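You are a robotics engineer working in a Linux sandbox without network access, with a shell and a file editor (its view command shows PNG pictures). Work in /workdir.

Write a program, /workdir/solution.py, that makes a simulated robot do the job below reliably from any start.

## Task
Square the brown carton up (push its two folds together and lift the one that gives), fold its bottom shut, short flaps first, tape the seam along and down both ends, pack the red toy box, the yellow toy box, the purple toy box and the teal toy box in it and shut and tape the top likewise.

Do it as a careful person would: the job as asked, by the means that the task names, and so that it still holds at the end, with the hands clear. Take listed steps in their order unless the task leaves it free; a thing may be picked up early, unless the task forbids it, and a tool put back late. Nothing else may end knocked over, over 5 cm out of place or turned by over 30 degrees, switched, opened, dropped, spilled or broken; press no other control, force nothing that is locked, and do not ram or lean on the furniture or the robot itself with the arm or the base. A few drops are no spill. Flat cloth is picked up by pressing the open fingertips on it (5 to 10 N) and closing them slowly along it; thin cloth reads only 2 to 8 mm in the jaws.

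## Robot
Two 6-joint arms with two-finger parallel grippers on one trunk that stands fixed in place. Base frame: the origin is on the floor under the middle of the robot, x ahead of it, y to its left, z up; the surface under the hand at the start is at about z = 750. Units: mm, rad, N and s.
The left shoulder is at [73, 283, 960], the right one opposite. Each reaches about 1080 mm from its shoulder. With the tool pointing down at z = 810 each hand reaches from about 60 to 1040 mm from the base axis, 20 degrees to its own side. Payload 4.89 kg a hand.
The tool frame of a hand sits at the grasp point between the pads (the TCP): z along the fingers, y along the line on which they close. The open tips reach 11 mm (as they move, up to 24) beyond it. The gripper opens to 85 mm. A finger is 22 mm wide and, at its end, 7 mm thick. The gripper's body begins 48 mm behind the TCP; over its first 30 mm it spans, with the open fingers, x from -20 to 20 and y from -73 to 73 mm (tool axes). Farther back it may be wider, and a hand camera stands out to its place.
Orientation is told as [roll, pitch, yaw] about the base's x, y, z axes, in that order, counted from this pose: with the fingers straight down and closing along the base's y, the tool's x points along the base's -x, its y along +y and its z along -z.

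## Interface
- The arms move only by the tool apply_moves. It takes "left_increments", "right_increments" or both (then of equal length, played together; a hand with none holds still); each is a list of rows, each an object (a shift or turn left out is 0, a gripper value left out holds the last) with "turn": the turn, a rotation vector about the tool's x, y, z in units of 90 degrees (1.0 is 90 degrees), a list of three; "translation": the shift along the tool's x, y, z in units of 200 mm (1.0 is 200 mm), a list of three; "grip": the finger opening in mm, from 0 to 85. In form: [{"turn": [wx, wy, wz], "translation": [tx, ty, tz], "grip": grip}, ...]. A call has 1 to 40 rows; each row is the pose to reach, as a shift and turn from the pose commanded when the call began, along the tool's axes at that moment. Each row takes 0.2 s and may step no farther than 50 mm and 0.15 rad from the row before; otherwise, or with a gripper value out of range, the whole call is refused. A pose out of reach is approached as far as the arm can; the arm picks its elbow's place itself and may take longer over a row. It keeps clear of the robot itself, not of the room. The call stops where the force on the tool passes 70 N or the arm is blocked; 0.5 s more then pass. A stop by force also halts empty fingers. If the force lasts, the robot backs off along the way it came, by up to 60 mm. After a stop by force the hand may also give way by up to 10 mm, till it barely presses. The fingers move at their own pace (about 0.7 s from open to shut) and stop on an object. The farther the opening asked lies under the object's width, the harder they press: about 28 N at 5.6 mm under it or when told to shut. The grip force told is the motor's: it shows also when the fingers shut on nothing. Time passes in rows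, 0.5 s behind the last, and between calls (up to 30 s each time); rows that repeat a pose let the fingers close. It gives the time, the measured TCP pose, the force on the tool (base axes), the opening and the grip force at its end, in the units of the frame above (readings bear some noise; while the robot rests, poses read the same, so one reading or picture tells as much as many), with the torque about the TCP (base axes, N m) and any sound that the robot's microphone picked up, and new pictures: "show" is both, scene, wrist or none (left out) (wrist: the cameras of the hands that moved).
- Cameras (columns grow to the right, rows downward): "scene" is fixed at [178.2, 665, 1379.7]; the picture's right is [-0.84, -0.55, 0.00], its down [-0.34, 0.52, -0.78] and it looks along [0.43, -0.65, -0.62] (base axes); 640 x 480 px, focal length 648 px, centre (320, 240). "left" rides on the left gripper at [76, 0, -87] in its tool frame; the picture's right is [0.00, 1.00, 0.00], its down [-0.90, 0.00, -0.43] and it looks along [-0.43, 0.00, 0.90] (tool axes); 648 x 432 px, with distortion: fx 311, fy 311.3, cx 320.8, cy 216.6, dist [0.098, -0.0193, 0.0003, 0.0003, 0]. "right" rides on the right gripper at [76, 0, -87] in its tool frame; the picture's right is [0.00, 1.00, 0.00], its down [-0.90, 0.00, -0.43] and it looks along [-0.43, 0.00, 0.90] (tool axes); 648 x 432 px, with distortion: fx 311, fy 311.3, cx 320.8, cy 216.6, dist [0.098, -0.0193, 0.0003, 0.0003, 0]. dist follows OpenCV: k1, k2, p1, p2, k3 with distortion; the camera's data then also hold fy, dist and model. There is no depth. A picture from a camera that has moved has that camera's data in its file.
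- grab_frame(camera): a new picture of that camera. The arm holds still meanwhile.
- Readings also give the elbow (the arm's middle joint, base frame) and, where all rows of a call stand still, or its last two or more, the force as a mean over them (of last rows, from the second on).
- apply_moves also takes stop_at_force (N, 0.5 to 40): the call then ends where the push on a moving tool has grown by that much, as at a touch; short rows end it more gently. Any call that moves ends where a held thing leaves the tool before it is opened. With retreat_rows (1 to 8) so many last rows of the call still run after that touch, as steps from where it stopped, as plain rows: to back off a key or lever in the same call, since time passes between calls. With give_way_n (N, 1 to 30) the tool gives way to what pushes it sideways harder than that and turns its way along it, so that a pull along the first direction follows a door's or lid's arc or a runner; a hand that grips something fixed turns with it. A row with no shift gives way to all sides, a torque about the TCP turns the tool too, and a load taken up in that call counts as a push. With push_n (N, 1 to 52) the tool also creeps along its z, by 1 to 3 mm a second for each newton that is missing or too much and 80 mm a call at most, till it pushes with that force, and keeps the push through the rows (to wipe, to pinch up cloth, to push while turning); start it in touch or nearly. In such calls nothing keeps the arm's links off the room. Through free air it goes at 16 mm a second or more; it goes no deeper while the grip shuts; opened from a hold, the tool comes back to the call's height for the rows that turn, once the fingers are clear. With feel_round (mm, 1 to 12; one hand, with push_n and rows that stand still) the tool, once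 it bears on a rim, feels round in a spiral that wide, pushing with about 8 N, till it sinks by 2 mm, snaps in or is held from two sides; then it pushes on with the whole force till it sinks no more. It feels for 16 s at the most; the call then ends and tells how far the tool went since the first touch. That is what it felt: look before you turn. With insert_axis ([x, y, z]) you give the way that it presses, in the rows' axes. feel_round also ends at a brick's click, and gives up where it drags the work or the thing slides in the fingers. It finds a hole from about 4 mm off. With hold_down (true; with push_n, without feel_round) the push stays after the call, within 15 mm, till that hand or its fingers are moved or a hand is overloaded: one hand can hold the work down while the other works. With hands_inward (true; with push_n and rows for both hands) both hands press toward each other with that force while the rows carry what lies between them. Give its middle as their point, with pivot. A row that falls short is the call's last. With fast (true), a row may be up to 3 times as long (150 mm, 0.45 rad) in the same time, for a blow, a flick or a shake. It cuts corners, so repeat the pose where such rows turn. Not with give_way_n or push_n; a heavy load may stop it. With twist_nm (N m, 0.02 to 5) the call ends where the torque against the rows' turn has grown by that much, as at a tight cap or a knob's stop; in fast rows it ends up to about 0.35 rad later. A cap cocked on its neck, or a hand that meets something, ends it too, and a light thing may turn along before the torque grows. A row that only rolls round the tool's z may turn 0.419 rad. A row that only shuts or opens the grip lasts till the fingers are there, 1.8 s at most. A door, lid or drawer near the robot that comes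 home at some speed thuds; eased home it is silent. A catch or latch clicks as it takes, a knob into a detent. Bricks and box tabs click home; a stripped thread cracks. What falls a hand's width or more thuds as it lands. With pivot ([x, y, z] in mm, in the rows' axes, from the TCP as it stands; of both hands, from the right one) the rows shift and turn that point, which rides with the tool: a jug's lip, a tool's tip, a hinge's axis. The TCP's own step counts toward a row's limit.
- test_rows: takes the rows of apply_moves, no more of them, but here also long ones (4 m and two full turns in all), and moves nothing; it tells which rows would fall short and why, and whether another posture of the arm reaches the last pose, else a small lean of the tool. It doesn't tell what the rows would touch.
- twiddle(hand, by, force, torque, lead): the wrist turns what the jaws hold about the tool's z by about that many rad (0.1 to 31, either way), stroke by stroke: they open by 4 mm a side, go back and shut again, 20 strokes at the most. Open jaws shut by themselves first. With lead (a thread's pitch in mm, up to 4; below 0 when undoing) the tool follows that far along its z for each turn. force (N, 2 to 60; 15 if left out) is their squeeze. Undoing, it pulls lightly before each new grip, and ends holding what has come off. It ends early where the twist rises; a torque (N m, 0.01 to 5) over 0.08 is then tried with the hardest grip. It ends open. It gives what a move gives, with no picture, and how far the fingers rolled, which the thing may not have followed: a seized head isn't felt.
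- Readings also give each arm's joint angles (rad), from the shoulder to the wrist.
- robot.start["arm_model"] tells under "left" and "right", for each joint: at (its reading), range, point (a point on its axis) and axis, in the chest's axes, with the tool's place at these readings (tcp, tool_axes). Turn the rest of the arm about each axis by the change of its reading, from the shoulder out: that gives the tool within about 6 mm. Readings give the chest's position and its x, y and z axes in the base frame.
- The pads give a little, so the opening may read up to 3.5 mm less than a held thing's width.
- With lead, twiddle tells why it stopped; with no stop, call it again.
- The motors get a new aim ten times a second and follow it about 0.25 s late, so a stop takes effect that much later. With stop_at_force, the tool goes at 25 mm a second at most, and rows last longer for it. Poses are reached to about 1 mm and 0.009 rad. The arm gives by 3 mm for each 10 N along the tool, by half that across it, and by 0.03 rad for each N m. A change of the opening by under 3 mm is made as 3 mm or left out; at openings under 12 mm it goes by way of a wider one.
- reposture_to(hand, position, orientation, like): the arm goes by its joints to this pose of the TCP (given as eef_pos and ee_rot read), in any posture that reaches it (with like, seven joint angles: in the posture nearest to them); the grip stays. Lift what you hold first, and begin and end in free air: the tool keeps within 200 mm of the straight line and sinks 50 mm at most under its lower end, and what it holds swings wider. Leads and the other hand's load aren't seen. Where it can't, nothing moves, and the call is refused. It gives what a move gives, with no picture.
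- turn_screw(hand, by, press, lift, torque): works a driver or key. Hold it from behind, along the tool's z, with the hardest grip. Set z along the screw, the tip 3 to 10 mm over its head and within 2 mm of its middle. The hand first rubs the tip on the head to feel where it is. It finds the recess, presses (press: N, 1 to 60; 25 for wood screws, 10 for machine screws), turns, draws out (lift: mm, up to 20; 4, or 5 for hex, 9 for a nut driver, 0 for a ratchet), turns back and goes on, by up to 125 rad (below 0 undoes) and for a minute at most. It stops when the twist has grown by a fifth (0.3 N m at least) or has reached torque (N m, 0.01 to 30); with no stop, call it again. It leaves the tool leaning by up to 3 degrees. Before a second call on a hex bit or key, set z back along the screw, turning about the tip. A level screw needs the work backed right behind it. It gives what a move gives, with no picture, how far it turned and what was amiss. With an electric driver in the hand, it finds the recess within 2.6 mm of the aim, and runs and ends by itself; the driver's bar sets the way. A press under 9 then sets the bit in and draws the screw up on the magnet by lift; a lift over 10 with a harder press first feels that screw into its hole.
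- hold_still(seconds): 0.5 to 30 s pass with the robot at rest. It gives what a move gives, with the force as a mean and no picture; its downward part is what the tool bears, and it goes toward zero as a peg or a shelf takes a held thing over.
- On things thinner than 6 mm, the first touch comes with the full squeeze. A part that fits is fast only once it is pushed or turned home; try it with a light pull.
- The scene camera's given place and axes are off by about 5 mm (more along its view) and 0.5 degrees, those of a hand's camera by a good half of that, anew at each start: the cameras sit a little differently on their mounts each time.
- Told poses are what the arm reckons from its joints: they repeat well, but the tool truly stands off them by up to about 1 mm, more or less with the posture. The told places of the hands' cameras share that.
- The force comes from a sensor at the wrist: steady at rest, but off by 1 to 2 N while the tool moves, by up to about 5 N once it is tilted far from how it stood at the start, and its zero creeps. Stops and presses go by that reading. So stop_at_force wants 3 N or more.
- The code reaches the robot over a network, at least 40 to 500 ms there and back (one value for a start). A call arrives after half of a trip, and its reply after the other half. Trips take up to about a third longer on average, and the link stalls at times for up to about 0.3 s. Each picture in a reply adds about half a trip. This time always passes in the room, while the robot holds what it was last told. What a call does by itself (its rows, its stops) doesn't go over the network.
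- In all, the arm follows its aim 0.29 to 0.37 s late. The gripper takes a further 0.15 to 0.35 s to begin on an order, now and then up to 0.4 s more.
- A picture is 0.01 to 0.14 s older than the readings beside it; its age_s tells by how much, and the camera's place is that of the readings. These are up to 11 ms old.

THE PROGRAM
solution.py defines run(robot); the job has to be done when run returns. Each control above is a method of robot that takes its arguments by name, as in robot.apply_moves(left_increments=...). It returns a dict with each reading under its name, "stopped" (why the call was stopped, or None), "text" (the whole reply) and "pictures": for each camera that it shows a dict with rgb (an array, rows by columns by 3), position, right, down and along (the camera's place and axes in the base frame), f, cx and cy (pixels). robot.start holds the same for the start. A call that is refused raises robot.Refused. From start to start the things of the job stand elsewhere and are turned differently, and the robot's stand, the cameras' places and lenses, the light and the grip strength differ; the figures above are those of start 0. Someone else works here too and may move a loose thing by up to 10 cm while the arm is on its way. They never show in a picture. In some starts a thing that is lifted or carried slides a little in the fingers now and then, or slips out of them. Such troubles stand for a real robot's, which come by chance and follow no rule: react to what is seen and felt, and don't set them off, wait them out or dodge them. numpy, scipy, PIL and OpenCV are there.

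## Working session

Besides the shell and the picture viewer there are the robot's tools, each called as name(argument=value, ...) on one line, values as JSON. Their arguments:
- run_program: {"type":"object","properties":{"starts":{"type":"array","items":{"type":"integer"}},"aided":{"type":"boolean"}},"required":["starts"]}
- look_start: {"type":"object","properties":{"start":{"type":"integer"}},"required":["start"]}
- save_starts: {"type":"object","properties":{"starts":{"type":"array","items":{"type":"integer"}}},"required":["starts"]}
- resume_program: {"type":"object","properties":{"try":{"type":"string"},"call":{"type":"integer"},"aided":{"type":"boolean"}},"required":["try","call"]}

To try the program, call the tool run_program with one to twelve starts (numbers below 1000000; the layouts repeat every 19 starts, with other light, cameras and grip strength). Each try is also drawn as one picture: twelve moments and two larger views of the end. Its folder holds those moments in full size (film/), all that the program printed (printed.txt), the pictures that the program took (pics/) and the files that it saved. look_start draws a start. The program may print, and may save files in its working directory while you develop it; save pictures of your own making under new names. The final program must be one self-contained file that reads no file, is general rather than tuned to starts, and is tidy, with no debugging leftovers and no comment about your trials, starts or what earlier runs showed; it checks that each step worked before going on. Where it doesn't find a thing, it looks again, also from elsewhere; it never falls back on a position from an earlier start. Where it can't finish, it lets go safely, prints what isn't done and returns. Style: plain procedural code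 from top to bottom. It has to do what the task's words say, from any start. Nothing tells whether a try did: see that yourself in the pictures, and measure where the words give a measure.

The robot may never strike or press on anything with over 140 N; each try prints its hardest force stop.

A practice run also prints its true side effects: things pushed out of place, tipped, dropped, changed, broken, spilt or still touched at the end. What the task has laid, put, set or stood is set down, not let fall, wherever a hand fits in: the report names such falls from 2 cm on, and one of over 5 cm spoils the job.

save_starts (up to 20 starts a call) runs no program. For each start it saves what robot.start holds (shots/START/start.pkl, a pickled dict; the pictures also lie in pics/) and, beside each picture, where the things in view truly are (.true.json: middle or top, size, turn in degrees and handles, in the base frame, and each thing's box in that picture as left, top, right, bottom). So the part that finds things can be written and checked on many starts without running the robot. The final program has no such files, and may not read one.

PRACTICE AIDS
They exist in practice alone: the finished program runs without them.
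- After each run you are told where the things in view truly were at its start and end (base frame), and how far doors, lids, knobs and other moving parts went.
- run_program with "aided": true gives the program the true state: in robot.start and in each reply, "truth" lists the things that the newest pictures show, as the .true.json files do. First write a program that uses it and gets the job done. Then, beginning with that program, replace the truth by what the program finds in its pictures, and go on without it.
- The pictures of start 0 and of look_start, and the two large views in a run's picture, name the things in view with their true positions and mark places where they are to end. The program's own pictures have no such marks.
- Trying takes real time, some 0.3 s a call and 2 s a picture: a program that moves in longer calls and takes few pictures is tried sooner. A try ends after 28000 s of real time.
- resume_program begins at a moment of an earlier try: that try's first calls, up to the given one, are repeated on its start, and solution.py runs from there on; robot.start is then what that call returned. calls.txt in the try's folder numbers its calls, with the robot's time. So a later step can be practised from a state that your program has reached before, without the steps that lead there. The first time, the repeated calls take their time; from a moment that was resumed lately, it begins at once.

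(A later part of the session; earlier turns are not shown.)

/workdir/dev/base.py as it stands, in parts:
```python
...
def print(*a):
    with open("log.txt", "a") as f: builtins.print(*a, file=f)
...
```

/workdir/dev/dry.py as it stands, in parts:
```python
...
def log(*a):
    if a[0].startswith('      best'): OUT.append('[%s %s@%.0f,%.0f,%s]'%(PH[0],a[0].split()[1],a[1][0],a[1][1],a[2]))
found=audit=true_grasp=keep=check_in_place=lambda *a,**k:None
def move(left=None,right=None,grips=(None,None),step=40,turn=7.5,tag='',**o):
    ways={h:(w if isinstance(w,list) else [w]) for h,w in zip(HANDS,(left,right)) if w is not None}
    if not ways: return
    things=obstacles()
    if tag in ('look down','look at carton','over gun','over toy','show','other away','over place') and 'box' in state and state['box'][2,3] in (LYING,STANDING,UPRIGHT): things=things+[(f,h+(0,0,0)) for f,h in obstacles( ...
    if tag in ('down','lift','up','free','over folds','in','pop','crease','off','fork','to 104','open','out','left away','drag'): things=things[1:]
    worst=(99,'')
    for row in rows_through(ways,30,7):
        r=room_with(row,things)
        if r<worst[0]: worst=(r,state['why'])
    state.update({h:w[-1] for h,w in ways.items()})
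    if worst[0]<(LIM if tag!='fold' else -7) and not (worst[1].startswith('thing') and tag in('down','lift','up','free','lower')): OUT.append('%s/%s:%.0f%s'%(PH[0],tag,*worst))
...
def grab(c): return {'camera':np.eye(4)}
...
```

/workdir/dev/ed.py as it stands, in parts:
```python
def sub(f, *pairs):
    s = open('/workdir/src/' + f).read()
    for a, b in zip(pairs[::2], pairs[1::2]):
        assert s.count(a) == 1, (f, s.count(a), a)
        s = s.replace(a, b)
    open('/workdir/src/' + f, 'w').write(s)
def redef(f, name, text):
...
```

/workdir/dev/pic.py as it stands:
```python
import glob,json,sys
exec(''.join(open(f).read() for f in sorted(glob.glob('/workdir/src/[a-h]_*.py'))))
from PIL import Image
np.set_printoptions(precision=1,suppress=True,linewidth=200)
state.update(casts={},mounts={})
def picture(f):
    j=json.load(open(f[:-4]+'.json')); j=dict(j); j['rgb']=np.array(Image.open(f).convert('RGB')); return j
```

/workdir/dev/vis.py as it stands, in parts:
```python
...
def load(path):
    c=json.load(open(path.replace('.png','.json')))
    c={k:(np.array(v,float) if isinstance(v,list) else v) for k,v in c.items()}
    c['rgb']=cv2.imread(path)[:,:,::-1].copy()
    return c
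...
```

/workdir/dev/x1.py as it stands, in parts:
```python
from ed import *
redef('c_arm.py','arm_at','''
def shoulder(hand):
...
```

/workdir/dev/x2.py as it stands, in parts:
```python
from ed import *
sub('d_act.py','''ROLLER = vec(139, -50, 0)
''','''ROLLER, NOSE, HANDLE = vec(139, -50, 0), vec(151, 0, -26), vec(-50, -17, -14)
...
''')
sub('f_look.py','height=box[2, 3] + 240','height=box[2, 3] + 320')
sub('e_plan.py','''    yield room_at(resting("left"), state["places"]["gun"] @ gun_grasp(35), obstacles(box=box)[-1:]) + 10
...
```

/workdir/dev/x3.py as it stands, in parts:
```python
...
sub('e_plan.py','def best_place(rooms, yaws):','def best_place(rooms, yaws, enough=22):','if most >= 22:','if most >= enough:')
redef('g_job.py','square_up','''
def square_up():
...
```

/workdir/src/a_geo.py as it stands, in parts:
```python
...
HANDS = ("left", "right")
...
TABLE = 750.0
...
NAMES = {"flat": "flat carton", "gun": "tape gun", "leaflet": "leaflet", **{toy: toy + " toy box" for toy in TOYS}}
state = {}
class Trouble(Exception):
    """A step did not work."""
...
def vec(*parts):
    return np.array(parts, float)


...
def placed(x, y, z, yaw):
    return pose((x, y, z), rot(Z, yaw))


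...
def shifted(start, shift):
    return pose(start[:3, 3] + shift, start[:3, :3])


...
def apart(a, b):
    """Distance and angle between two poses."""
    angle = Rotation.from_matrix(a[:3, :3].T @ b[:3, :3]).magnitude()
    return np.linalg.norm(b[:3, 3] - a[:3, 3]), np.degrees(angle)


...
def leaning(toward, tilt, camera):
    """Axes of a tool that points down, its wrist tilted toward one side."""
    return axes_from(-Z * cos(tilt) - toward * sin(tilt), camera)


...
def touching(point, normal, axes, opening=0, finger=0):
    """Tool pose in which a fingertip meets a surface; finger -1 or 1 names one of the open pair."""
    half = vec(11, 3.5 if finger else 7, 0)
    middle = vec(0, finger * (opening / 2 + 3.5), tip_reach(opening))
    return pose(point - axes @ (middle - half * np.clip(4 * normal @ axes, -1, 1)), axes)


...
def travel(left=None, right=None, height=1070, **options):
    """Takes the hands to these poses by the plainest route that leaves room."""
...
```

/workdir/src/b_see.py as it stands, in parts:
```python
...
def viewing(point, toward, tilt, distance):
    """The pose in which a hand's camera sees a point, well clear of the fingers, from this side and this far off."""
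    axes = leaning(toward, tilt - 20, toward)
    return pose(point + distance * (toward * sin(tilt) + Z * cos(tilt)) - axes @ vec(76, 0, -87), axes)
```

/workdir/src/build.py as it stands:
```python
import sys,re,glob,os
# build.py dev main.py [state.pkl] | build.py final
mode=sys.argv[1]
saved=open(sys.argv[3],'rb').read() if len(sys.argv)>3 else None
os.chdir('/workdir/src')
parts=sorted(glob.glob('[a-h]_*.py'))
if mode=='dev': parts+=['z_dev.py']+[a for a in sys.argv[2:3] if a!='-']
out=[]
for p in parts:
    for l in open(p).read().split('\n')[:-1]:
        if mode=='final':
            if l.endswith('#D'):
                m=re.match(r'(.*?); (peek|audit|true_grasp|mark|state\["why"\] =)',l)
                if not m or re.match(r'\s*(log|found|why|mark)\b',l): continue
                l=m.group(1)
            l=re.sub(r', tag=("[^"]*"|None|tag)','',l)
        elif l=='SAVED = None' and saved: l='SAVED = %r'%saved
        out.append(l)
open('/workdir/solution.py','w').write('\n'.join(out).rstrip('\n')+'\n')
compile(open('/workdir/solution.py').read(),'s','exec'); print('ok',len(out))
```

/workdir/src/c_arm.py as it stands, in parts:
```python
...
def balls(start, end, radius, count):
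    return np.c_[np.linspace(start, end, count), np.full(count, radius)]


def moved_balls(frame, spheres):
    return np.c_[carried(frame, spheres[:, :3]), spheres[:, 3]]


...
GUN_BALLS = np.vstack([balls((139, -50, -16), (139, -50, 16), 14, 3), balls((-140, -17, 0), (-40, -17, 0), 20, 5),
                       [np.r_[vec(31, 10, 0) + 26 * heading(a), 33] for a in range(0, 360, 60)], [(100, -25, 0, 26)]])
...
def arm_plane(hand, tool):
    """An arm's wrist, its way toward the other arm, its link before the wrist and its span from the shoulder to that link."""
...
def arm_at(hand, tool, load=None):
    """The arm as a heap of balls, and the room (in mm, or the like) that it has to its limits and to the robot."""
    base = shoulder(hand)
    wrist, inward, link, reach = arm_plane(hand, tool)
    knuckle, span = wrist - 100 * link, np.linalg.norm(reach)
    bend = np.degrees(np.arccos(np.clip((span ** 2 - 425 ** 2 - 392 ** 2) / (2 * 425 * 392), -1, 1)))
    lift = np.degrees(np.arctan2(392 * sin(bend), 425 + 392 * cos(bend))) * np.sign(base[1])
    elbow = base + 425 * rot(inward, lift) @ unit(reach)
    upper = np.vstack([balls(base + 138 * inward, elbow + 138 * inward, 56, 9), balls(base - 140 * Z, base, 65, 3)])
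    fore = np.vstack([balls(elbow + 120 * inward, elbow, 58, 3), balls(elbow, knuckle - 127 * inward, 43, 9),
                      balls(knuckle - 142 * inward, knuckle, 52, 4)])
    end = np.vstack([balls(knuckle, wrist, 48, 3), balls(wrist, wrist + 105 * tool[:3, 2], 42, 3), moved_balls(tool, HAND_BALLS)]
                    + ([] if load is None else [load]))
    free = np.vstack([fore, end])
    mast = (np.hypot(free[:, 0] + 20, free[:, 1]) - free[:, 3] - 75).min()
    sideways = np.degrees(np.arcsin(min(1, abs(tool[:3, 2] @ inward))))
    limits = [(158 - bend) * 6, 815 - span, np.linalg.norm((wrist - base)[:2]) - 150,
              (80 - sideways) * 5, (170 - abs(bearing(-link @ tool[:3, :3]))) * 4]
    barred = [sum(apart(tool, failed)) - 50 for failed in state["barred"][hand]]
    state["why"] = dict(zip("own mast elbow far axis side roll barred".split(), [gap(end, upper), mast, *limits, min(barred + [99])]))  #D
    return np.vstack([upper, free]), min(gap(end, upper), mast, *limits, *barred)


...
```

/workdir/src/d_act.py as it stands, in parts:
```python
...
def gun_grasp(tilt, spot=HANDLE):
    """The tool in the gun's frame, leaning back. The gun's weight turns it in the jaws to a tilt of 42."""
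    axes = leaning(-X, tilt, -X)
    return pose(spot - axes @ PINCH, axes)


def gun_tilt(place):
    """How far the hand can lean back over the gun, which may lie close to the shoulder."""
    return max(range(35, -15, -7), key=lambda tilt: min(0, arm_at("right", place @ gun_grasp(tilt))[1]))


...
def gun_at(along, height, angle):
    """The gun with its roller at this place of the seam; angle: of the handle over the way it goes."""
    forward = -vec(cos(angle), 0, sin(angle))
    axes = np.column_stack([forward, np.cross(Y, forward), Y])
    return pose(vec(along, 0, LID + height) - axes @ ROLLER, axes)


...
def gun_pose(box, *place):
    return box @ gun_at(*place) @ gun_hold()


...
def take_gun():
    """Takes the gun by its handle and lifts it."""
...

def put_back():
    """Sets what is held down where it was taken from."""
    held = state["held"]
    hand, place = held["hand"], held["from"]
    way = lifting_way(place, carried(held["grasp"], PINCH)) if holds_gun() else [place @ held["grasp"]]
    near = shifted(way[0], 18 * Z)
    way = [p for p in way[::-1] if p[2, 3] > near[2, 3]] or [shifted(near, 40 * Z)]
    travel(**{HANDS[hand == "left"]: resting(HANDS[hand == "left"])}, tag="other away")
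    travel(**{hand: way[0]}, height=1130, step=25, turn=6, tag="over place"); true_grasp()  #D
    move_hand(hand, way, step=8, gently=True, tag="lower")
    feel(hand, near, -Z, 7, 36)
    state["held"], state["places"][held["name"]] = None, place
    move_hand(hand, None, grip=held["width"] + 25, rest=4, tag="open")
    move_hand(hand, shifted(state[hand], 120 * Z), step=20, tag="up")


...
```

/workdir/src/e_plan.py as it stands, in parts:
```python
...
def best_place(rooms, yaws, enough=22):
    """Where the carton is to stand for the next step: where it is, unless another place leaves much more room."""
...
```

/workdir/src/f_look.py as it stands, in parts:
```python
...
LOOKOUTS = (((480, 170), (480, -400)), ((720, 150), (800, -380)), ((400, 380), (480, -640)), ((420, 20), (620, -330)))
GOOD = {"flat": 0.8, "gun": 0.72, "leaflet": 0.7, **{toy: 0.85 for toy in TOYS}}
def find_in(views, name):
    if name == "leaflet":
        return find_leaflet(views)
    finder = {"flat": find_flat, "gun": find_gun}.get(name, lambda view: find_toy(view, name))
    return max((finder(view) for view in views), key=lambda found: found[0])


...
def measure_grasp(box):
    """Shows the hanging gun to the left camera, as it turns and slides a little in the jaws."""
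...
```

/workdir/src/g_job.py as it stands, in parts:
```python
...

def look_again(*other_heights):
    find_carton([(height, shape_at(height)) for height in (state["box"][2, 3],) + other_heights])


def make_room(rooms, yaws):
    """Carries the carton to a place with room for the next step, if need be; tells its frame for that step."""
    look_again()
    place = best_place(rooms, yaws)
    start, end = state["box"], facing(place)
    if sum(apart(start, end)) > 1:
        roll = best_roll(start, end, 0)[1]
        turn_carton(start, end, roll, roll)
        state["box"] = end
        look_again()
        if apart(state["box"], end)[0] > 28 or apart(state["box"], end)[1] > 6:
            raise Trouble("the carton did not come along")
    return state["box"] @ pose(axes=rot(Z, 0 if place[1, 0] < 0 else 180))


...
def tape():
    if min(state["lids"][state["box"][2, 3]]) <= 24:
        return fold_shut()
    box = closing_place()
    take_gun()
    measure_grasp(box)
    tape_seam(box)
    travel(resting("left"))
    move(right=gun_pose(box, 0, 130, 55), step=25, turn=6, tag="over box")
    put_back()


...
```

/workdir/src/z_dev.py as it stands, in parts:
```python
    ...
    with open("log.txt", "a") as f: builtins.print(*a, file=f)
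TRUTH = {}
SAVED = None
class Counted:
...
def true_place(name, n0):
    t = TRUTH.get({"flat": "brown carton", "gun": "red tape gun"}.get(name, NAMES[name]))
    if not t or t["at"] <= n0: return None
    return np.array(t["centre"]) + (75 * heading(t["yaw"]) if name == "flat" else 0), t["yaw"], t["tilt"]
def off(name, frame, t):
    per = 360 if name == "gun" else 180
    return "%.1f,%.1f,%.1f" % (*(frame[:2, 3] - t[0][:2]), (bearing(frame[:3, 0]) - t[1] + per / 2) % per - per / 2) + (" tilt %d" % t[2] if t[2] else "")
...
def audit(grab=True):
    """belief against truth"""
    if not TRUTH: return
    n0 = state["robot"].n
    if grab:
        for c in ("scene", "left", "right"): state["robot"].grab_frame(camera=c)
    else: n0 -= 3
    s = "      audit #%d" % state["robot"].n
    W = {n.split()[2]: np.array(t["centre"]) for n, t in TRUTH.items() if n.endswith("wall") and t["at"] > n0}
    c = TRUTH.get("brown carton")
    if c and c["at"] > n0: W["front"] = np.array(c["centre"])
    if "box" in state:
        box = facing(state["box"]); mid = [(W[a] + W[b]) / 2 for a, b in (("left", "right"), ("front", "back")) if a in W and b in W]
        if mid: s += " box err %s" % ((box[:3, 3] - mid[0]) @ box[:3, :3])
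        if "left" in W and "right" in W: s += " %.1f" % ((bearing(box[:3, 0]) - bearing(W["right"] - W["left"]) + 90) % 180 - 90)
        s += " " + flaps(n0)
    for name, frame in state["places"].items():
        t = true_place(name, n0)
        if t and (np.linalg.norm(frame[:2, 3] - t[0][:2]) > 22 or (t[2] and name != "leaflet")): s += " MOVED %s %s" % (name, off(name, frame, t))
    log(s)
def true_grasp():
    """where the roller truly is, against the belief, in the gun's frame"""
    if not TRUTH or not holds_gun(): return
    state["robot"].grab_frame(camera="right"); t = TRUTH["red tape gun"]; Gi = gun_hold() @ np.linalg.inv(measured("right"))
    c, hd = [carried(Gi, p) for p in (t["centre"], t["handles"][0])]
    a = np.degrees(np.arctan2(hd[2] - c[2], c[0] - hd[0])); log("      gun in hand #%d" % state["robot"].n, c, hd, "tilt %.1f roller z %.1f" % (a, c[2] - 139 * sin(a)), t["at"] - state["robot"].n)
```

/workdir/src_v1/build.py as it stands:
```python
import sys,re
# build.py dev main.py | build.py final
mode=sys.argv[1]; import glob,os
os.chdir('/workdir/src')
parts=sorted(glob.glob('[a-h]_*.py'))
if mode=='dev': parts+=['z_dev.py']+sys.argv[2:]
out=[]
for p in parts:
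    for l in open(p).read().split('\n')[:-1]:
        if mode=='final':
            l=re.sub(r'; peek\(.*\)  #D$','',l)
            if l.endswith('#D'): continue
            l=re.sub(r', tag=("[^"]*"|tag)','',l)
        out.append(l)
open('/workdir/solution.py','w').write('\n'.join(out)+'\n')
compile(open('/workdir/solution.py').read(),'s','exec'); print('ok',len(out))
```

run_program(starts=[2,4,13,16], aided=true)

```text
start 2: the program ran to its end; ended at 1309 s after 579 calls; force stops 0; side effects: none; picture: runs/064_start2/film.png
truly, at the start (base frame, mm): brown carton middle [465.0, -271.0, 752.0], turned -82.0 degrees; red toy box middle [378.0, -39.0, 770.0], turned -92.0 degrees; brown carton inside top [421.0, -277.0, 828.0], turned -82.0 degrees; yellow toy box middle [462.0, 96.0, 770.0], turned 48.0 degrees; purple toy box middle [540.0, -29.0, 770.0], turned 79.0 degrees; teal toy box middle [649.0, 79.0, 770.0], turned 26.0 degrees; brown carton back wall middle [486.0, -420.0, 761.0], turned to 178.0 degrees (shut 90.0, open 0.0); brown carton right wall middle [491.0, -455.0, 754.0], turned to 2.0 degrees (shut 90.0, open 0.0); brown carton back top flap middle [574.0, -407.0, 761.0], turned to 0.0 degrees (shut 90.0, open 0.0); brown carton back bottom flap middle [398.0, -432.0, 761.0], turned to 0.0 degrees (shut 90.0, open 0.0); brown carton right top flap middle [575.0, -443.0, 754.0], turned to -0.0 degrees (shut 90.0, open 0.0); brown carton right bottom flap middle [406.0, -466.0, 754.0], turned to -0.0 degrees (shut 90.0, open 0.0); brown carton front top flap middle [553.0, -259.0, 752.0], turned to 0.0 degrees (shut 90.0, open 0.0); brown carton left wall middle [460.0, -236.0, 758.0], turned to 2.0 degrees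 (shut 90.0, open 0.0); brown carton front bottom flap middle [377.0, -284.0, 752.0], turned to 0.0 degrees (shut 90.0, open 0.0); brown carton left top flap middle [544.0, -225.0, 758.0], turned to 0.0 degrees (shut 90.0, open 0.0)
truly, at the end (base frame, mm): brown carton middle [539.0, -394.0, 802.0], turned -130.0 degrees; brown carton right top flap middle [433.0, -400.0, 849.0], turned to 89.7 degrees (shut 90.0, open 0.0); brown carton right wall middle [408.0, -429.0, 802.0], turned to 90.2 degrees (shut 90.0, open 0.0); brown carton front top flap middle [510.0, -369.0, 853.0], turned to 90.0 degrees (shut 90.0, open 0.0); brown carton back top flap middle [451.0, -319.0, 853.0], turned to 90.0 degrees (shut 90.0, open 0.0); red tape gun middle [530.0, -669.0, 779.0], turned 9.0 degrees; brown carton back wall middle [422.0, -294.0, 802.0], turned to 89.8 degrees (shut 90.0, open 0.0); brown carton left top flap middle [528.0, -288.0, 849.0], turned to 89.7 degrees (shut 90.0, open 0.0)
truly, parts that move: brown carton back wall turns from 90 (shut) to 0 (open) degrees: 178 at the start, 45 to 178 on the way, 89.8 at the end; brown carton right wall turns from 90 (shut) to 0 (open) degrees: 2 at the start, 2 to 135 on the way, 90.2 at the end; brown carton back top flap turns from 90 (shut) to 0 (open) degrees: 0 at the start, -0.1 to 90.3 on the way, 90 at the end; brown carton back bottom flap turns from 90 (shut) to 0 (open) degrees: 0 at the start, 0 to 90.3 on the way, 90 at the end; brown carton right top flap turns from 90 (shut) to 0 (open) degrees: -0 at the start, -0 to 90 on the way, 89.7 at the end; brown carton right bottom flap turns from 90 (shut) to 0 (open) degrees: -0 at the start, -0 to 91.6 on the way, 89.7 at the end; brown carton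 front top flap turns from 90 (shut) to 0 (open) degrees: 0 at the start, -0.4 to 90.3 on the way, 90 at the end; brown carton left wall turns from 90 (shut) to 0 (open) degrees: 2 at the start, 2 to 135 on the way, 90.2 at the end
Done: find the things on the table
Done: square the carton up
Done: stand it bottom up
Done: fold its bottom shut
Done: tape its bottom
Done: put the tape gun back
Done: turn the carton over
Done: pack the red toy box
Done: pack the yellow toy box
Done: pack the purple toy box
Done: pack the teal toy box
Done: fold its top shut
Done: tape its top
Done: put the tape gun back

start 4: the program ran to its end; ended at 1014 s after 432 calls; force stops 0; side effects: none; picture: runs/064_start4/film.png
truly, at the start (base frame, mm): red toy box middle [310.0, 65.0, 770.0], turned -115.0 degrees; brown carton inside top [339.0, -177.0, 828.0], turned -57.0 degrees; yellow toy box middle [419.0, 76.0, 770.0], turned 177.0 degrees; purple toy box middle [533.0, 90.0, 770.0], turned 84.0 degrees; teal toy box middle [342.0, 206.0, 770.0], turned 155.0 degrees; leaflet middle [739.0, -169.0, 883.0], turned -93.0 degrees; brown carton right top flap middle [548.0, -261.0, 754.0], turned to -0.0 degrees (shut 90.0, open 0.0); brown carton back top flap middle [532.0, -230.0, 761.0], turned to 0.0 degrees (shut 90.0, open 0.0); brown carton back wall middle [458.0, -278.0, 761.0], turned to 178.0 degrees (shut 90.0, open 0.0); red tape gun middle [416.0, -521.0, 779.0], turned 10.0 degrees; brown carton right bottom flap middle [406.0, -354.0, 754.0], turned to -0.0 degrees (shut 90.0, open 0.0); brown carton back bottom flap middle [383.0, -326.0, 761.0], turned to 0.0 degrees (shut 90.0, open 0.0); brown carton front top flap middle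 [451.0, -104.0, 752.0], turned to 0.0 degrees (shut 90.0, open 0.0)
truly, at the end (base frame, mm): brown carton middle [352.0, -179.0, 876.0], turned -120.0 degrees; red toy box middle [310.0, 65.0, 770.0], turned -115.0 degrees; brown carton inside top [418.0, -217.0, 921.0], turned -120.0 degrees; yellow toy box middle [419.0, 76.0, 770.0], turned 177.0 degrees; purple toy box middle [533.0, 90.0, 770.0], turned 84.0 degrees; teal toy box middle [342.0, 206.0, 770.0], turned 155.0 degrees; brown carton right bottom flap middle [381.0, -282.0, 926.0], turned to 86.4 degrees (shut 90.0, open 0.0); brown carton right wall middle [362.0, -315.0, 876.0], turned to 89.5 degrees (shut 90.0, open 0.0); red tape gun middle [429.0, -520.0, 779.0], turned 10.0 degrees; brown carton back bottom flap middle [463.0, -244.0, 956.0], turned to 40.4 degrees (shut 90.0, open 0.0); brown carton right top flap middle [362.0, -314.0, 792.0], turned to -0.0 degrees (shut 90.0, open 0.0); brown carton front bottom flap middle [375.0, -192.0, 955.0], turned to 44.1 degrees (shut 90.0, open 0.0); brown carton back wall middle [484.0, -257.0, 876.0], turned to 90.5 degrees (shut 90.0, open 0.0)
truly, parts that move: brown carton right top flap turns from 90 (shut) to 0 (open) degrees: -0 at the start, -0 to -0 on the way, -0 at the end; brown carton back top flap turns from 90 (shut) to 0 (open) degrees: 0 at the start, 0 to 1.2 on the way, 0.5 at the end; brown carton back wall turns from 90 (shut) to 0 (open) degrees: 178 at the start, 45 to 178 on the way, 90.5 at the end; brown carton right bottom flap turns from 90 (shut) to 0 (open) degrees: -0 at the start, -0 to 90.8 on the way, 86.4 at the end; brown carton back bottom flap turns from 90 (shut) to 0 (open) degrees: 0 at the start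, -0.3 to 88.3 on the way, 40.4 at the end; brown carton front top flap turns from 90 (shut) to 0 (open) degrees: 0 at the start, -0.4 to 1.1 on the way, 0.6 at the end; brown carton left top flap turns from 90 (shut) to 0 (open) degrees: 0 at the start, 0 to 0 on the way, 0 at the end; brown carton left wall turns from 90 (shut) to 0 (open) degrees: 2 at the start, 2 to 135 on the way, 89.5 at the end
Done: find the things on the table
Done: square the carton up
Done: stand it bottom up
Done: fold its bottom shut
Trouble: the tape gun sits badly in the fingers
Trouble: the tape gun sits badly in the fingers
Trouble: the tape gun sits badly in the fingers
Trouble: the tape gun sits badly in the fingers
Trouble: the tape gun sits badly in the fingers
Trouble: the tape gun sits badly in the fingers
Not done: tape its bottom; put the tape gun back; turn the carton over; pack the red toy box; pack the yellow toy box; pack the purple toy box; pack the teal toy box; fold its top shut; tape its top; put the tape gun back

start 13: the program ran to its end; ended at 1528 s after 688 calls; force stops 0; side effects: none; picture: runs/064_start13/film.png
truly, at the start (base frame, mm): red toy box middle [410.0, 137.0, 770.0], turned -122.0 degrees; brown carton inside top [368.0, -70.0, 828.0], turned -80.0 degrees; yellow toy box middle [337.0, 294.0, 770.0], turned 101.0 degrees; purple toy box middle [540.0, 225.0, 770.0], turned -178.0 degrees; teal toy box middle [280.0, 166.0, 770.0], turned -136.0 degrees; brown carton back top flap middle [526.0, -194.0, 761.0], turned to 0.0 degrees (shut 90.0, open 0.0); leaflet middle [768.0, -4.0, 883.0], turned -89.0 degrees; brown carton front top flap middle [499.0, -46.0, 752.0], turned to 0.0 degrees (shut 90.0, open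 0.0); brown carton back wall middle [438.0, -209.0, 761.0], turned to 178.0 degrees (shut 90.0, open 0.0); brown carton left top flap middle [489.0, -12.0, 758.0], turned to 0.0 degrees (shut 90.0, open 0.0); brown carton left wall middle [405.0, -27.0, 758.0], turned to 2.0 degrees (shut 90.0, open 0.0); brown carton back bottom flap middle [351.0, -225.0, 761.0], turned to 0.0 degrees (shut 90.0, open 0.0); brown carton right bottom flap middle [361.0, -259.0, 754.0], turned to -0.0 degrees (shut 90.0, open 0.0); brown carton front bottom flap middle [324.0, -77.0, 752.0], turned to 0.0 degrees (shut 90.0, open 0.0); brown carton left bottom flap middle [322.0, -42.0, 758.0], turned to 0.0 degrees (shut 90.0, open 0.0); red tape gun middle [416.0, -471.0, 779.0], turned 10.0 degrees
truly, at the end (base frame, mm): brown carton middle [498.0, -157.0, 802.0], turned -111.0 degrees; red tape gun middle [431.0, -465.0, 779.0], turned 10.0 degrees
truly, parts that move: brown carton back top flap turns from 90 (shut) to 0 (open) degrees: 0 at the start, 0 to 90.2 on the way, 90 at the end; brown carton front top flap turns from 90 (shut) to 0 (open) degrees: 0 at the start, 0 to 90 on the way, 90 at the end; brown carton back wall turns from 90 (shut) to 0 (open) degrees: 178 at the start, 45 to 178 on the way, 90.6 at the end; brown carton left top flap turns from 90 (shut) to 0 (open) degrees: 0 at the start, 0 to 89.8 on the way, 89.7 at the end; brown carton left wall turns from 90 (shut) to 0 (open) degrees: 2 at the start, 2 to 135 on the way, 89.4 at the end; brown carton back bottom flap turns from 90 (shut) to 0 (open) degrees: 0 at the start, -0.3 to 90.3 on the way, 90 at the end; brown carton right bottom flap turns from 90 (shut) to 0 (open) degrees: -0 at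 the start, -0 to 90.3 on the way, 89.7 at the end; brown carton front bottom flap turns from 90 (shut) to 0 (open) degrees: 0 at the start, 0 to 90.3 on the way, 90 at the end
Done: find the things on the table
Done: square the carton up
Done: stand it bottom up
Done: fold its bottom shut
Done: tape its bottom
Done: put the tape gun back
Done: turn the carton over
Done: pack the red toy box
Done: pack the yellow toy box
Done: pack the purple toy box
Done: pack the teal toy box
Done: fold its top shut
Trouble: the right arm does not reach its way
Done: tape its top
Done: put the tape gun back

start 16: the program ran to its end; ended at 1209 s after 600 calls; force stops 0; side effects: none; picture: runs/064_start16/film.png
truly, at the start (base frame, mm): brown carton middle [737.0, -164.0, 752.0], turned -41.0 degrees; red toy box middle [537.0, -128.0, 770.0], turned -35.0 degrees; brown carton inside top [708.0, -198.0, 828.0], turned -41.0 degrees; yellow toy box middle [397.0, 3.0, 770.0], turned 156.0 degrees; purple toy box middle [622.0, 18.0, 770.0], turned -15.0 degrees; teal toy box middle [719.0, 171.0, 770.0], turned 132.0 degrees; brown carton back bottom flap middle [791.0, -330.0, 761.0], turned to 0.0 degrees (shut 90.0, open 0.0); brown carton front bottom flap middle [678.0, -231.0, 752.0], turned to 0.0 degrees (shut 90.0, open 0.0); brown carton left bottom flap middle [655.0, -205.0, 758.0], turned to 0.0 degrees (shut 90.0, open 0.0); brown carton back wall middle [850.0, -263.0, 761.0], turned to 178.0 degrees (shut 90.0, open 0.0); brown carton left wall middle [711.0, -141.0, 758.0], turned to 2.0 degrees (shut 90.0, open 0.0); brown carton left top flap middle [767.0, -77.0, 758.0], turned to 0.0 degrees (shut 90.0, open 0.0); brown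 carton back top flap middle [908.0, -196.0, 761.0], turned to 0.0 degrees (shut 90.0, open 0.0); brown carton front top flap middle [796.0, -97.0, 752.0], turned to 0.0 degrees (shut 90.0, open 0.0); leaflet middle [993.0, 66.0, 883.0], turned -42.0 degrees; red tape gun middle [1016.0, -428.0, 779.0], turned 55.0 degrees
truly, at the end (base frame, mm): brown carton middle [696.0, -87.0, 802.0], turned -29.0 degrees
truly, parts that move: brown carton back bottom flap turns from 90 (shut) to 0 (open) degrees: 0 at the start, 0 to 90.3 on the way, 90 at the end; brown carton front bottom flap turns from 90 (shut) to 0 (open) degrees: 0 at the start, 0 to 90.3 on the way, 90 at the end; brown carton left bottom flap turns from 90 (shut) to 0 (open) degrees: 0 at the start, 0 to 90.6 on the way, 89.7 at the end; brown carton back wall turns from 90 (shut) to 0 (open) degrees: 178 at the start, 45 to 178 on the way, 89.9 at the end; brown carton left wall turns from 90 (shut) to 0 (open) degrees: 2 at the start, 2 to 135 on the way, 90.1 at the end; brown carton left top flap turns from 90 (shut) to 0 (open) degrees: 0 at the start, 0 to 90 on the way, 89.9 at the end; brown carton back top flap turns from 90 (shut) to 0 (open) degrees: 0 at the start, 0 to 90.3 on the way, 89.8 at the end; brown carton front top flap turns from 90 (shut) to 0 (open) degrees: 0 at the start, -0.6 to 90.3 on the way, 90.2 at the end
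Done: find the things on the table
Done: square the carton up
Done: stand it bottom up
Done: fold its bottom shut
Done: tape its bottom
Done: put the tape gun back
Done: turn the carton over
Done: pack the red toy box
Done: pack the yellow toy box
Done: pack the purple toy box
Done: pack the teal toy box
Done: fold its top shut
Done: tape its top
Done: put the tape gun back
```

```bash
cd /workdir; for s in 4 13 2 16; do echo "## $s"; grep -h "grasp 0\|gun in hand\|tape [01]\|TROUBLE\|MOVED\|route\|snap" runs/064_start$s/log.txt | cut -c1-120 | head -$([ $s = 4 ] && echo 9 || echo 26) | grep -v "in hand" ; done; grep -m4 -h "gun in hand" runs/064_start4/log.txt runs/064_start13/log.txt
```

```text
## 4
      tape 00011000000001000
      grasp 0.67 [ 6.6 -0.7  0.8]
TROUBLE the tape gun sits badly in the fingers
      tape 00011000000001000
      grasp 0.73 [14.2  1.6 26.3]
## 13
      audit #23 box err [ 1.9  0.5 -6. ] -0.3 bW=178 lW=2 rW=2 MOVED red -24.3,-61.8,3.2
      audit #33 box err [ 3.9  0.2 -1.5] -0.9 bW=150 lW=29 rW=29 MOVED red -24.3,-61.8,3.2
      audit #33 box err [4.3 0.4 0.4] -0.6 bW=150 lW=29 rW=29 MOVED red -24.3,-61.8,3.2
      audit #38 box err [4.3 0.4 0.4] -0.6 bW=150 lW=29 rW=29 MOVED red -24.3,-61.8,3.2
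      audit #49 box err [-6.5  1.7  0. ] -1.5 bW=98 lW=81 rW=81 MOVED red -24.3,-61.8,3.2
      audit #49 box err [-0.9  1.9 -0.4] -0.6 bW=98 lW=81 rW=81 MOVED red -24.3,-61.8,3.2
      audit #49 box err [-0.8  2.   0. ] -0.4 bW=98 lW=81 rW=81 MOVED red -24.3,-61.8,3.2
      audit #49 box err [-0.8  2.   0. ] -0.4 bW=98 lW=81 rW=81 MOVED red -24.3,-61.8,3.2
      audit #54 box err [-0.8  2.   0. ] -0.4 bW=98 lW=81 rW=81 MOVED red -24.3,-61.8,3.2
      audit #64 box err [-0.5  1.2  0. ] -0.8 bW=98 lW=81 rW=81 MOVED red -24.3,-61.8,3.2
      audit #68 box err [-0.5  1.2  0. ] -0.8 bW=98 lW=81 rW=81 MOVED red -24.3,-61.8,3.2
      audit #78 box err [2.  0.1 0. ] 0.1 bW=92 lW=87 rW=87 MOVED red -24.3,-61.8,3.2
      audit #78 box err [2.3 0.3 0. ] 0.1 bW=92 lW=87 rW=87 MOVED red -24.3,-61.8,3.2
      audit #78 box err [2.2 0.1 0. ] 0.1 bW=92 lW=87 rW=87 MOVED red -24.3,-61.8,3.2
      audit #78 box err [2.2 0.1 0. ] 0.1 bW=92 lW=87 rW=87 MOVED red -24.3,-61.8,3.2
      audit #83 box err [2.2 0.1 0. ] 0.1 bW=92 lW=87 rW=87 MOVED red -24.3,-61.8,3.2
      audit #92 box err [ 1.8 -1.3  0. ] 0.1 bW=90 lW=89 rW=89 MOVED red -24.3,-61.8,3.2
      audit #96 box err [ 1.8 -1.3  0. ] 0.1 bW=90 lW=89 rW=89 MOVED red -24.3,-61.8,3.2
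      audit #130 box err [ 2.1 -1.1  0. ] 0.5 bB=39 fB=43 lB=86 rB=86 bW=90 lW=89 rW=89 MOVED red -24.3,-61.8,3.2
      audit #130 box err [ 2.  -1.8  0. ] 0.4 bB=39 fB=43 lB=86 rB=86 bW=90 lW=89 rW=89 MOVED red -24.3,-61.8,3.2
      audit #130 box err [ 2.  -0.9  0. ] 0.6 bB=39 fB=43 lB=86 rB=86 bW=90 lW=89 rW=89 MOVED red -24.3,-61.8,3.2
      audit #130 box err [ 2.1 -1.9  0. ] 0.4 bB=39 fB=43 lB=86 rB=86 bW=90 lW=89 rW=89 MOVED red -24.3,-61.8,3.2
      tape 00011000000001000
      audit #130 box err [ 2.1 -1.9  0. ] 0.4 bB=39 fB=43 lB=86 rB=86 bW=90 lW=89 rW=89 MOVED red -24.3,-61.8,3.2
      grasp 0.71 [43.9 -4.6  2.6]
## 2
      tape 00011000000011000
      grasp 0.66 [39.5 -1.  -0.8]
#198 t467 None | R 375,-151,1046 e4/1.3 F-6,6,-2 w22 TXT heard: snap
      tape 11111111111111111
      tape 00011000011111000
      grasp 0.73 [38.5  2.2 -0.1]
#503 t1148 None | R 572,-232,1011 e3/1.7 F5,3,-6 w22 TXT heard: snap, rip
#537 t1220 None | R 283,-571,906 e2/1.1 F-2,-5,-4 w22 TXT heard: snap, rip
#543 t1231 None | R 328,-517,973 e2/1.3 F-2,-5,-4 w22 TXT heard: snap
      tape 11111111111111111
## 16
      route 1 room -5 of -7 over short
      tape 00011000000001000
      grasp 0.72 [40.7 -2.6 -0.4]
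#221 t451 None | R 474,-66,1042 e2/1.0 F-4,3,-2 w23 TXT heard: snap
      tape 11111111111111111
      route 1 room 5 of 3 beside
      tape 00011000000001000
      grasp 0.72 [42.1 -1.7  1. ]
#559 t1129 None | R 393,-6,916 e2/0.8 F-5,3,-1 w23 TXT heard: snap, rip
#565 t1138 None | R 448,-37,967 e2/1.1 F-4,3,-1 w23 TXT heard: snap
      tape 11111111111111111
      gun in hand #151 [-21.3   0.8  23.8] [-98.  -17.2 -29.8] tilt -35.0 roller z 103.4 0
      gun in hand #155 [-5.8  0.6  0.2] [-98.8 -17.3   1.7] tilt 1.0 roller z -2.2 0
      gun in hand #164 [-3.6  0.3 -3.5] [-96.9 -16.8   5.8] tilt 5.7 roller z -17.3 0
      gun in hand #205 [-8.3  0.3  1.8] [-86.2 -16.6 -51.5] tilt -34.4 roller z 80.3 0
      gun in hand #140 [-3.5 -0.7 -6.2] [-96.4 -17.9  -2.7] tilt 2.1 roller z -11.4 0
      gun in hand #144 [-6.7 -0.5 -1.4] [-100.4  -17.6   -1.6] tilt -0.1 roller z -1.1 0
      gun in hand #148 [-7.2 -0.2 -1.2] [-100.8  -17.6   -1.1] tilt 0.0 roller z -1.3 0
      gun in hand #209 [ 3.  -2.  -0.3] [-90.5 -17.3  -1.4] tilt -0.7 roller z 1.4 0
```

```bash
cd /workdir; sed -n 1,26p runs/064_start13/log.txt | cut -c1-130; grep -B3 -A3 TROUBLE runs/064_start13/log.txt | cut -c1-250;  grep -h "tape [01]\|grasp 0\|route\|best\|here" runs/064_start13/log.txt | tr -s ' ' | tr '\n' ';'
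```

```text
#1 t4 lookout | L 392,170,1155 F0,0,0 w85 | R 391,-400,1155 F0,-0,1 w85
      found flat 0.98 424,-131,-80 err -0.7,5.2,0.3
      found gun 0.93 420,-469,10 err 4.5,2.2,0.2
      found leaflet 1.12 767,-5,-90 
      found red 0.94 416,130,58 err 5.7,-6.8,0.2
      found yellow 0.96 340,288,102 err 3.4,-5.9,1.0
      found purple 0.96 543,219,3 err 2.9,-6.0,1.0
      found teal 0.88 283,161,44 err 2.5,-4.9,-0.3
#5 t12 look down | L 415,89,1062 F-0,0,2 w85 | R 319,-580,1120 F0,-0,1 w85
#8 t20 look down | L 416,172,1062 F1,1,-1 w85 | R 319,-580,1119 F0,-1,1 w85
      found red 0.97 406,133,59 err -4.1,-3.7,0.9
      found red 0.98 414,140,59 err 4.5,2.6,0.9
      mount left [ 4.3 -3.1 -0.3]
#11 t27 look down | L 320,580,1120 F-0,1,-0 w85 | R 416,89,1062 F0,-1,1 w85
#14 t35 look down | L 320,580,1120 F-0,0,0 w85 | R 416,172,1062 F1,-2,1 w85
      found red 0.97 409,136,59 err -1.0,-1.2,0.5
      found red 0.95 408,137,59 err -2.5,-0.1,0.6
      mount right [-0.8 -0.6 -0.1]
==== #15 t35 cpu3 find the things on the table
#17 t42 look at carton | L 337,53,950 F1,1,-2 w85 | R 407,-334,950 F-1,-0,2 w85
      carton 0 0.94/970 0.74/611 0.52/198 0.50/159 0.55/246
      audit #19 box err [ 1.9  0.5 -6. ] -0.3 bW=178 lW=2 rW=2
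      here 5
#20 t48 over folds | L 390,64,827 F0,0,0 w0 | R 459,-338,824 F1,-1,1 w0
      audit #23 box err [ 1.9  0.5 -6. ] -0.3 bW=178 lW=2 rW=2 MOVED red -24.3,-61.8,3.2
#24 t52 down | L 390,64,776 F-0,-0,-0 w0 | R 460,-338,775 F0,-1,1 w0
#540 t1205 corner | R 271,-384,992 F-2,0,-4 w22 TXT right hand out of reach, approached as far as the arm can: row 1 (row 1: the arm would meet the robot's body; short by 6.0 mm and 0.017 rad)
#541 t1206 corner | R 271,-384,992 F-2,0,-4 w22 TXT right hand out of reach, approached as far as the arm can: row 1 (row 1: the arm would meet the robot's body; short by 6.0 mm and 0.017 rad)
#542 t1207 corner | R 271,-384,992 F-2,0,-4 w22 TXT right hand out of reach, approached as far as the arm can: row 1 (row 1: the arm would meet the robot's body; short by 6.0 mm and 0.017 rad)
TROUBLE the right arm does not reach its way
      peek #545 bB=90 fB=90 lB=89 rB=89 bT=90 fT=90 lT=89 rT=89 bW=90 lW=89 rW=89
#546 t1210  | R 286,-424,1006 F-2,0,-4 w22
#547 t1211  | L 413,-102,900 e3/0.3 F1,1,-3 w85
 here 5; here 9; best 20 [ 424.4 -130.7 828. ] -80; here -59; best 26 [ 424.4 -130.7 876. ] -120; tape 00011000000001000; here 25; grasp 0.71 [43.9 -4.6 2.6]; route 4 room 40 of 8 left waits; tape 11111111111111111; here -77; best 24 [ 404.4 -130.7 876. ] -55; here 23; here -8; best 23 [ 424.4 -130.7 803. ] -90; here 22; here 45; here 45; here -22; best 25 [ 424.4 -130.7 803. ] -120; tape 00011000000001000; here 23; grasp 0.69 [42.6 -5. 1.1]; route 1 room -5 of -7 other away; tape 11111111111111000; here -6; best 16 [ 424.4 -130.7 803. ] -110; grasp 0.71 [43.7 -3.3 2.5]; tape 11111111111111111;
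```

```bash
cd /workdir; grep -n "^#53[4-9]" runs/064_start13/log.txt | cut -c1-200; head -c 600 runs/064_start13/calls.txt; cat > dev/q4.py <<'E'
from pic import *
import pickle,os
d='/workdir/runs/064_start13/'
f=sorted(glob.glob(d+'state_*.pkl'),key=lambda f:int(f.split('_')[-1][:-4]))[-3]; state.update(pickle.load(open(f,'rb'))); print(f)
box=placed(424.4,-130.7,803,-120)
for pl in ((100,14,42),(112,12,42),(136,14,22),(136,-12,22),(123,-56,22),(123,-56,50)):
    T=gun_pose(box,*pl); B,r=arm_at('right',T,moved_balls(box@gun_at(*pl),GUN_BALLS)); print(pl,T[:3,3],'elbow',B[14],'wrist',arm_plane('right',T)[0],{k:int(v) for k,v in state['why'].items()})
E
cd dev; python3 q4.py; ls ../runs/064_start13/pics | grep scene.png | tail -8 | tr '\n' ' '
```

```text
469:#534 t1191 None | R 323,-300,1041 F-2,0,0 w22 TXT heard: rip
471:#535 t1193 None | R 305,-329,1031 F-1,-0,0 w22 TXT heard: rip
473:#536 t1196 left on | L 412,-126,898 e3/0.2 F0,1,-2 w85
474:#537 t1198 straddle | L 412,-126,869 e9/0.4 F-1,2,13 w86
475:#538 t1203 corner | R 271,-384,992 F-2,0,-4 w22 TXT right hand out of reach, approached as far as the arm can: row 15 (row 15: the arm would meet the robot's body; short by 6.0 mm and 0.017 rad)
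476:#539 t1204 corner | R 271,-384,992 F-2,1,-4 w22 TXT right hand out of reach, approached as far as the arm can: row 1 (row 1: the arm would meet the robot's body; short by 6.0 mm and 0.017 rad)
1 3.8 s apply_moves
2 4.0 s grab_frame
3 4.6 s grab_frame
4 5.0 s grab_frame
5 12.1 s apply_moves
6 12.3 s grab_frame
7 17.6 s apply_moves
8 20.3 s apply_moves
9 20.5 s grab_frame
10 25.8 s apply_moves
11 27.0 s apply_moves
12 27.2 s grab_frame
13 32.5 s apply_moves
14 35.2 s apply_moves
15 35.4 s grab_frame
16 40.8 s apply_moves
17 41.9 s apply_moves
18 42.1 s grab_frame
19 42.5 s grab_frame
20 47.6 s apply_moves
21 47.8 s grab_frame
22 48.2 s grab_frame
23 48.6 s grab_frame
24 51.5 s apply_moves
25 53.2 s apply_moves
26 58.3 s apply_moves
27 61.2 s apply_moves
28 66.3 s apply_moves
29 68.2 s/workdir/runs/064_start13/state_483.pkl
(100, 14, 42) [ 304.5 -330.8 1034.4] elbow [  -3.5 -368.1 1377.    58. ] wrist [ 400.1 -524.9 1142.7] {'own': 90, 'mast': 157, 'elbow': 209, 'far': 424, 'axis': 205, 'side': 291, 'roll': 501, 'barred': 99}
(112, 12, 42) [ 298.5 -341.2 1032.4] elbow [  -2.7 -364.9 1376.7   58. ] wrist [ 394.1 -535.3 1140.7] {'own': 82, 'mast': 158, 'elbow': 206, 'far': 427, 'axis': 203, 'side': 300, 'roll': 497, 'barred': 99}
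(136, 14, 22) [ 262.4 -403.7  978.9] elbow [  56.6 -414.4 1384.9   58. ] wrist [ 343.1 -623.7 1039.5] {'own': 30, 'mast': 261, 'elbow': 166, 'far': 470, 'axis': 198, 'side': 344, 'roll': 398, 'barred': 99}
(136, -12, 22) [ 262.4 -403.7  952.9] elbow [  68.7 -434.1 1384.7   58. ] wrist [ 343.1 -623.7 1013.5] {'own': 29, 'mast': 284, 'elbow': 154, 'far': 482, 'axis': 198, 'side': 344, 'roll': 398, 'barred': 99}
(123, -56, 22) [ 268.9 -392.5  908.9] elbow [  93.9 -470.7 1380.6   58. ] wrist [ 349.6 -612.4  969.5] {'own': 39, 'mast': 324, 'elbow': 137, 'far': 501, 'axis': 197, 'side': 334, 'roll': 400, 'barred': 99}
(123, -56, 50) [ 305.1 -329.8  981.3] elbow [   9.7 -383.  1380.4   58. ] wrist [ 408.8 -509.9 1105.4] {'own': 87, 'mast': 170, 'elbow': 182, 'far': 453, 'axis': 210, 'side': 298, 'roll': 537, 'barred': 99}
417_scene.png 451_scene.png 476_scene.png 490_scene.png 549_scene.png 592_scene.png 625_scene.png 655_scene.png 
```

```bash
cd /workdir/dev; cat > x4.py <<'E'
from ed import *
sub('d_act.py','''def put_back():''','''def turn_in_jaws(tilt):
    """Leans the right hand back from this tilt while the left keeps the gun level; its weight alone may not turn it."""
    gun = placed(480, 30, 1210, 90)
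    finger = gun @ touching(vec(48, 10, 29), Z, leaning(X, 25, Y))
    travel(shifted(finger, 50 * Z), gun @ gun_grasp(tilt), height=1210, grips=(0, None), step=30, turn=6, tag="to level")
    move(left=finger, step=10, gently=True, tag="on gun")
    move(right=[gun @ gun_grasp(angle) for angle in np.linspace(tilt, 42, 6)], turn=4, rest=2, gently=True, tag="lean"); true_grasp()  #D
    move(left=shifted(finger, vec(0, 80, 50)), step=20, tag="off gun")


def put_back():''')
sub('g_job.py','''    take_gun()
    measure_grasp(box)''','''    take_gun()
    if gun_tilt(state["held"]["from"]) < 35:
        turn_in_jaws(gun_tilt(state["held"]["from"]))
    measure_grasp(box)''','''    look_again()
    place = best_place(rooms, yaws)''','''    glance()
    look_again()
    place = best_place(rooms, yaws)''')
sub('c_arm.py','''balls(base - 140 * Z, base, 65, 3)])''','''balls(base - 140 * Z, base, 65, 3)])
    upper[0, 3] = 100''')
redef('f_look.py','survey','''
def look_out(spots):
    """Views of the table from the fixed camera and from both hands over these spots."""
    travel(*[viewing(vec(*spot, TABLE), -X, 18, 520) for spot in spots], grips=(85, 85), tag="lookout")
    return [grab(camera) for camera in ("scene",) + HANDS]


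def survey(names):
    """Looks over the table from one pair of places after another, till these things are seen well."""
    names = list(names)
    for spots in LOOKOUTS:
        views = look_out(spots)
        for name in names[:]:
            quality, frame = find_in(views, name)
            found(name, quality, frame)  #D
            if quality >= GOOD[name]:
                state["places"][name] = frame
                names.remove(name)
        if not names:
            return
    raise Trouble("the %s is nowhere to be seen" % NAMES[names[0]])


def glance():
    """Notes the new place of a loose thing that someone has moved."""
    views = look_out(LOOKOUTS[0])
    for name in set(state["places"]) - {"leaflet"}:
        quality, frame = find_in(views, name)
        if quality >= GOOD[name] and 20 < apart(state["places"][name], frame)[0] < 200:
            state["places"][name] = frame
            log("      GLANCE"); found(name, quality, frame)  #D
''')
sub('z_dev.py','''    for name, frame in state["places"].items():
        t = true_place(name, n0)
        if t and (np.linalg.norm(frame[:2, 3] - t[0][:2]) > 22 or (t[2] and name != "leaflet")): s += " MOVED %s %s" % (name, off(name, frame, t))''','''    for name, frame in state["places"].items():
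        t = true_place(name, n0)
        if t and (np.linalg.norm(frame[:2, 3] - t[0][:2]) > 22 or (t[2] and name != "leaflet")) and off(name, frame, t) not in SAID:
            s += " MOVED %s %s" % (name, off(name, frame, t)); SAID.add(off(name, frame, t))''','TRUTH = {}','TRUTH = {}\nSAID = set()')
E
python3 x4.py; sed -i "s/^def look_again/def glance(): look_out(LOOKOUTS[0])\ndef look_again/; s/if tag in ('look down',/if tag in ('lookout','to level','look down',/" dry.py; OMP_NUM_THREADS=1 timeout 570 python3 dry.py 0 | cut -c1-300 | grep -v ": $"
```

```text
4 (46s): tape1/lean:-2arms tape2/lean:-2arms
5 (28s): tape1/lean:-2arms tape2/lean:-2arms
6 (29s): tape1/lean:-2arms tape2/lean:-2arms
7 (23s): tape1/lean:-2arms tape2/lean:-2arms
8 (27s): tape1/lean:-2arms tape2/lean:-2arms
9 (35s): tape1/lean:-2arms tape2/lean:-2arms
10 (43s): tape1/lean:-2arms tape2/lean:-2arms
12 (31s): tape1/lean:-2arms tape2/lean:-2arms
13 (57s): tape1/lean:-2arms tape2/lean:-2arms
16 (51s): DRAG fold1/over short:-1Rfar
18 (29s): tape1/lean:-2arms tape2/lean:-2arms
```

```bash
cd /workdir/src; python3 build.py dev -
```

```text
ok 1604
```

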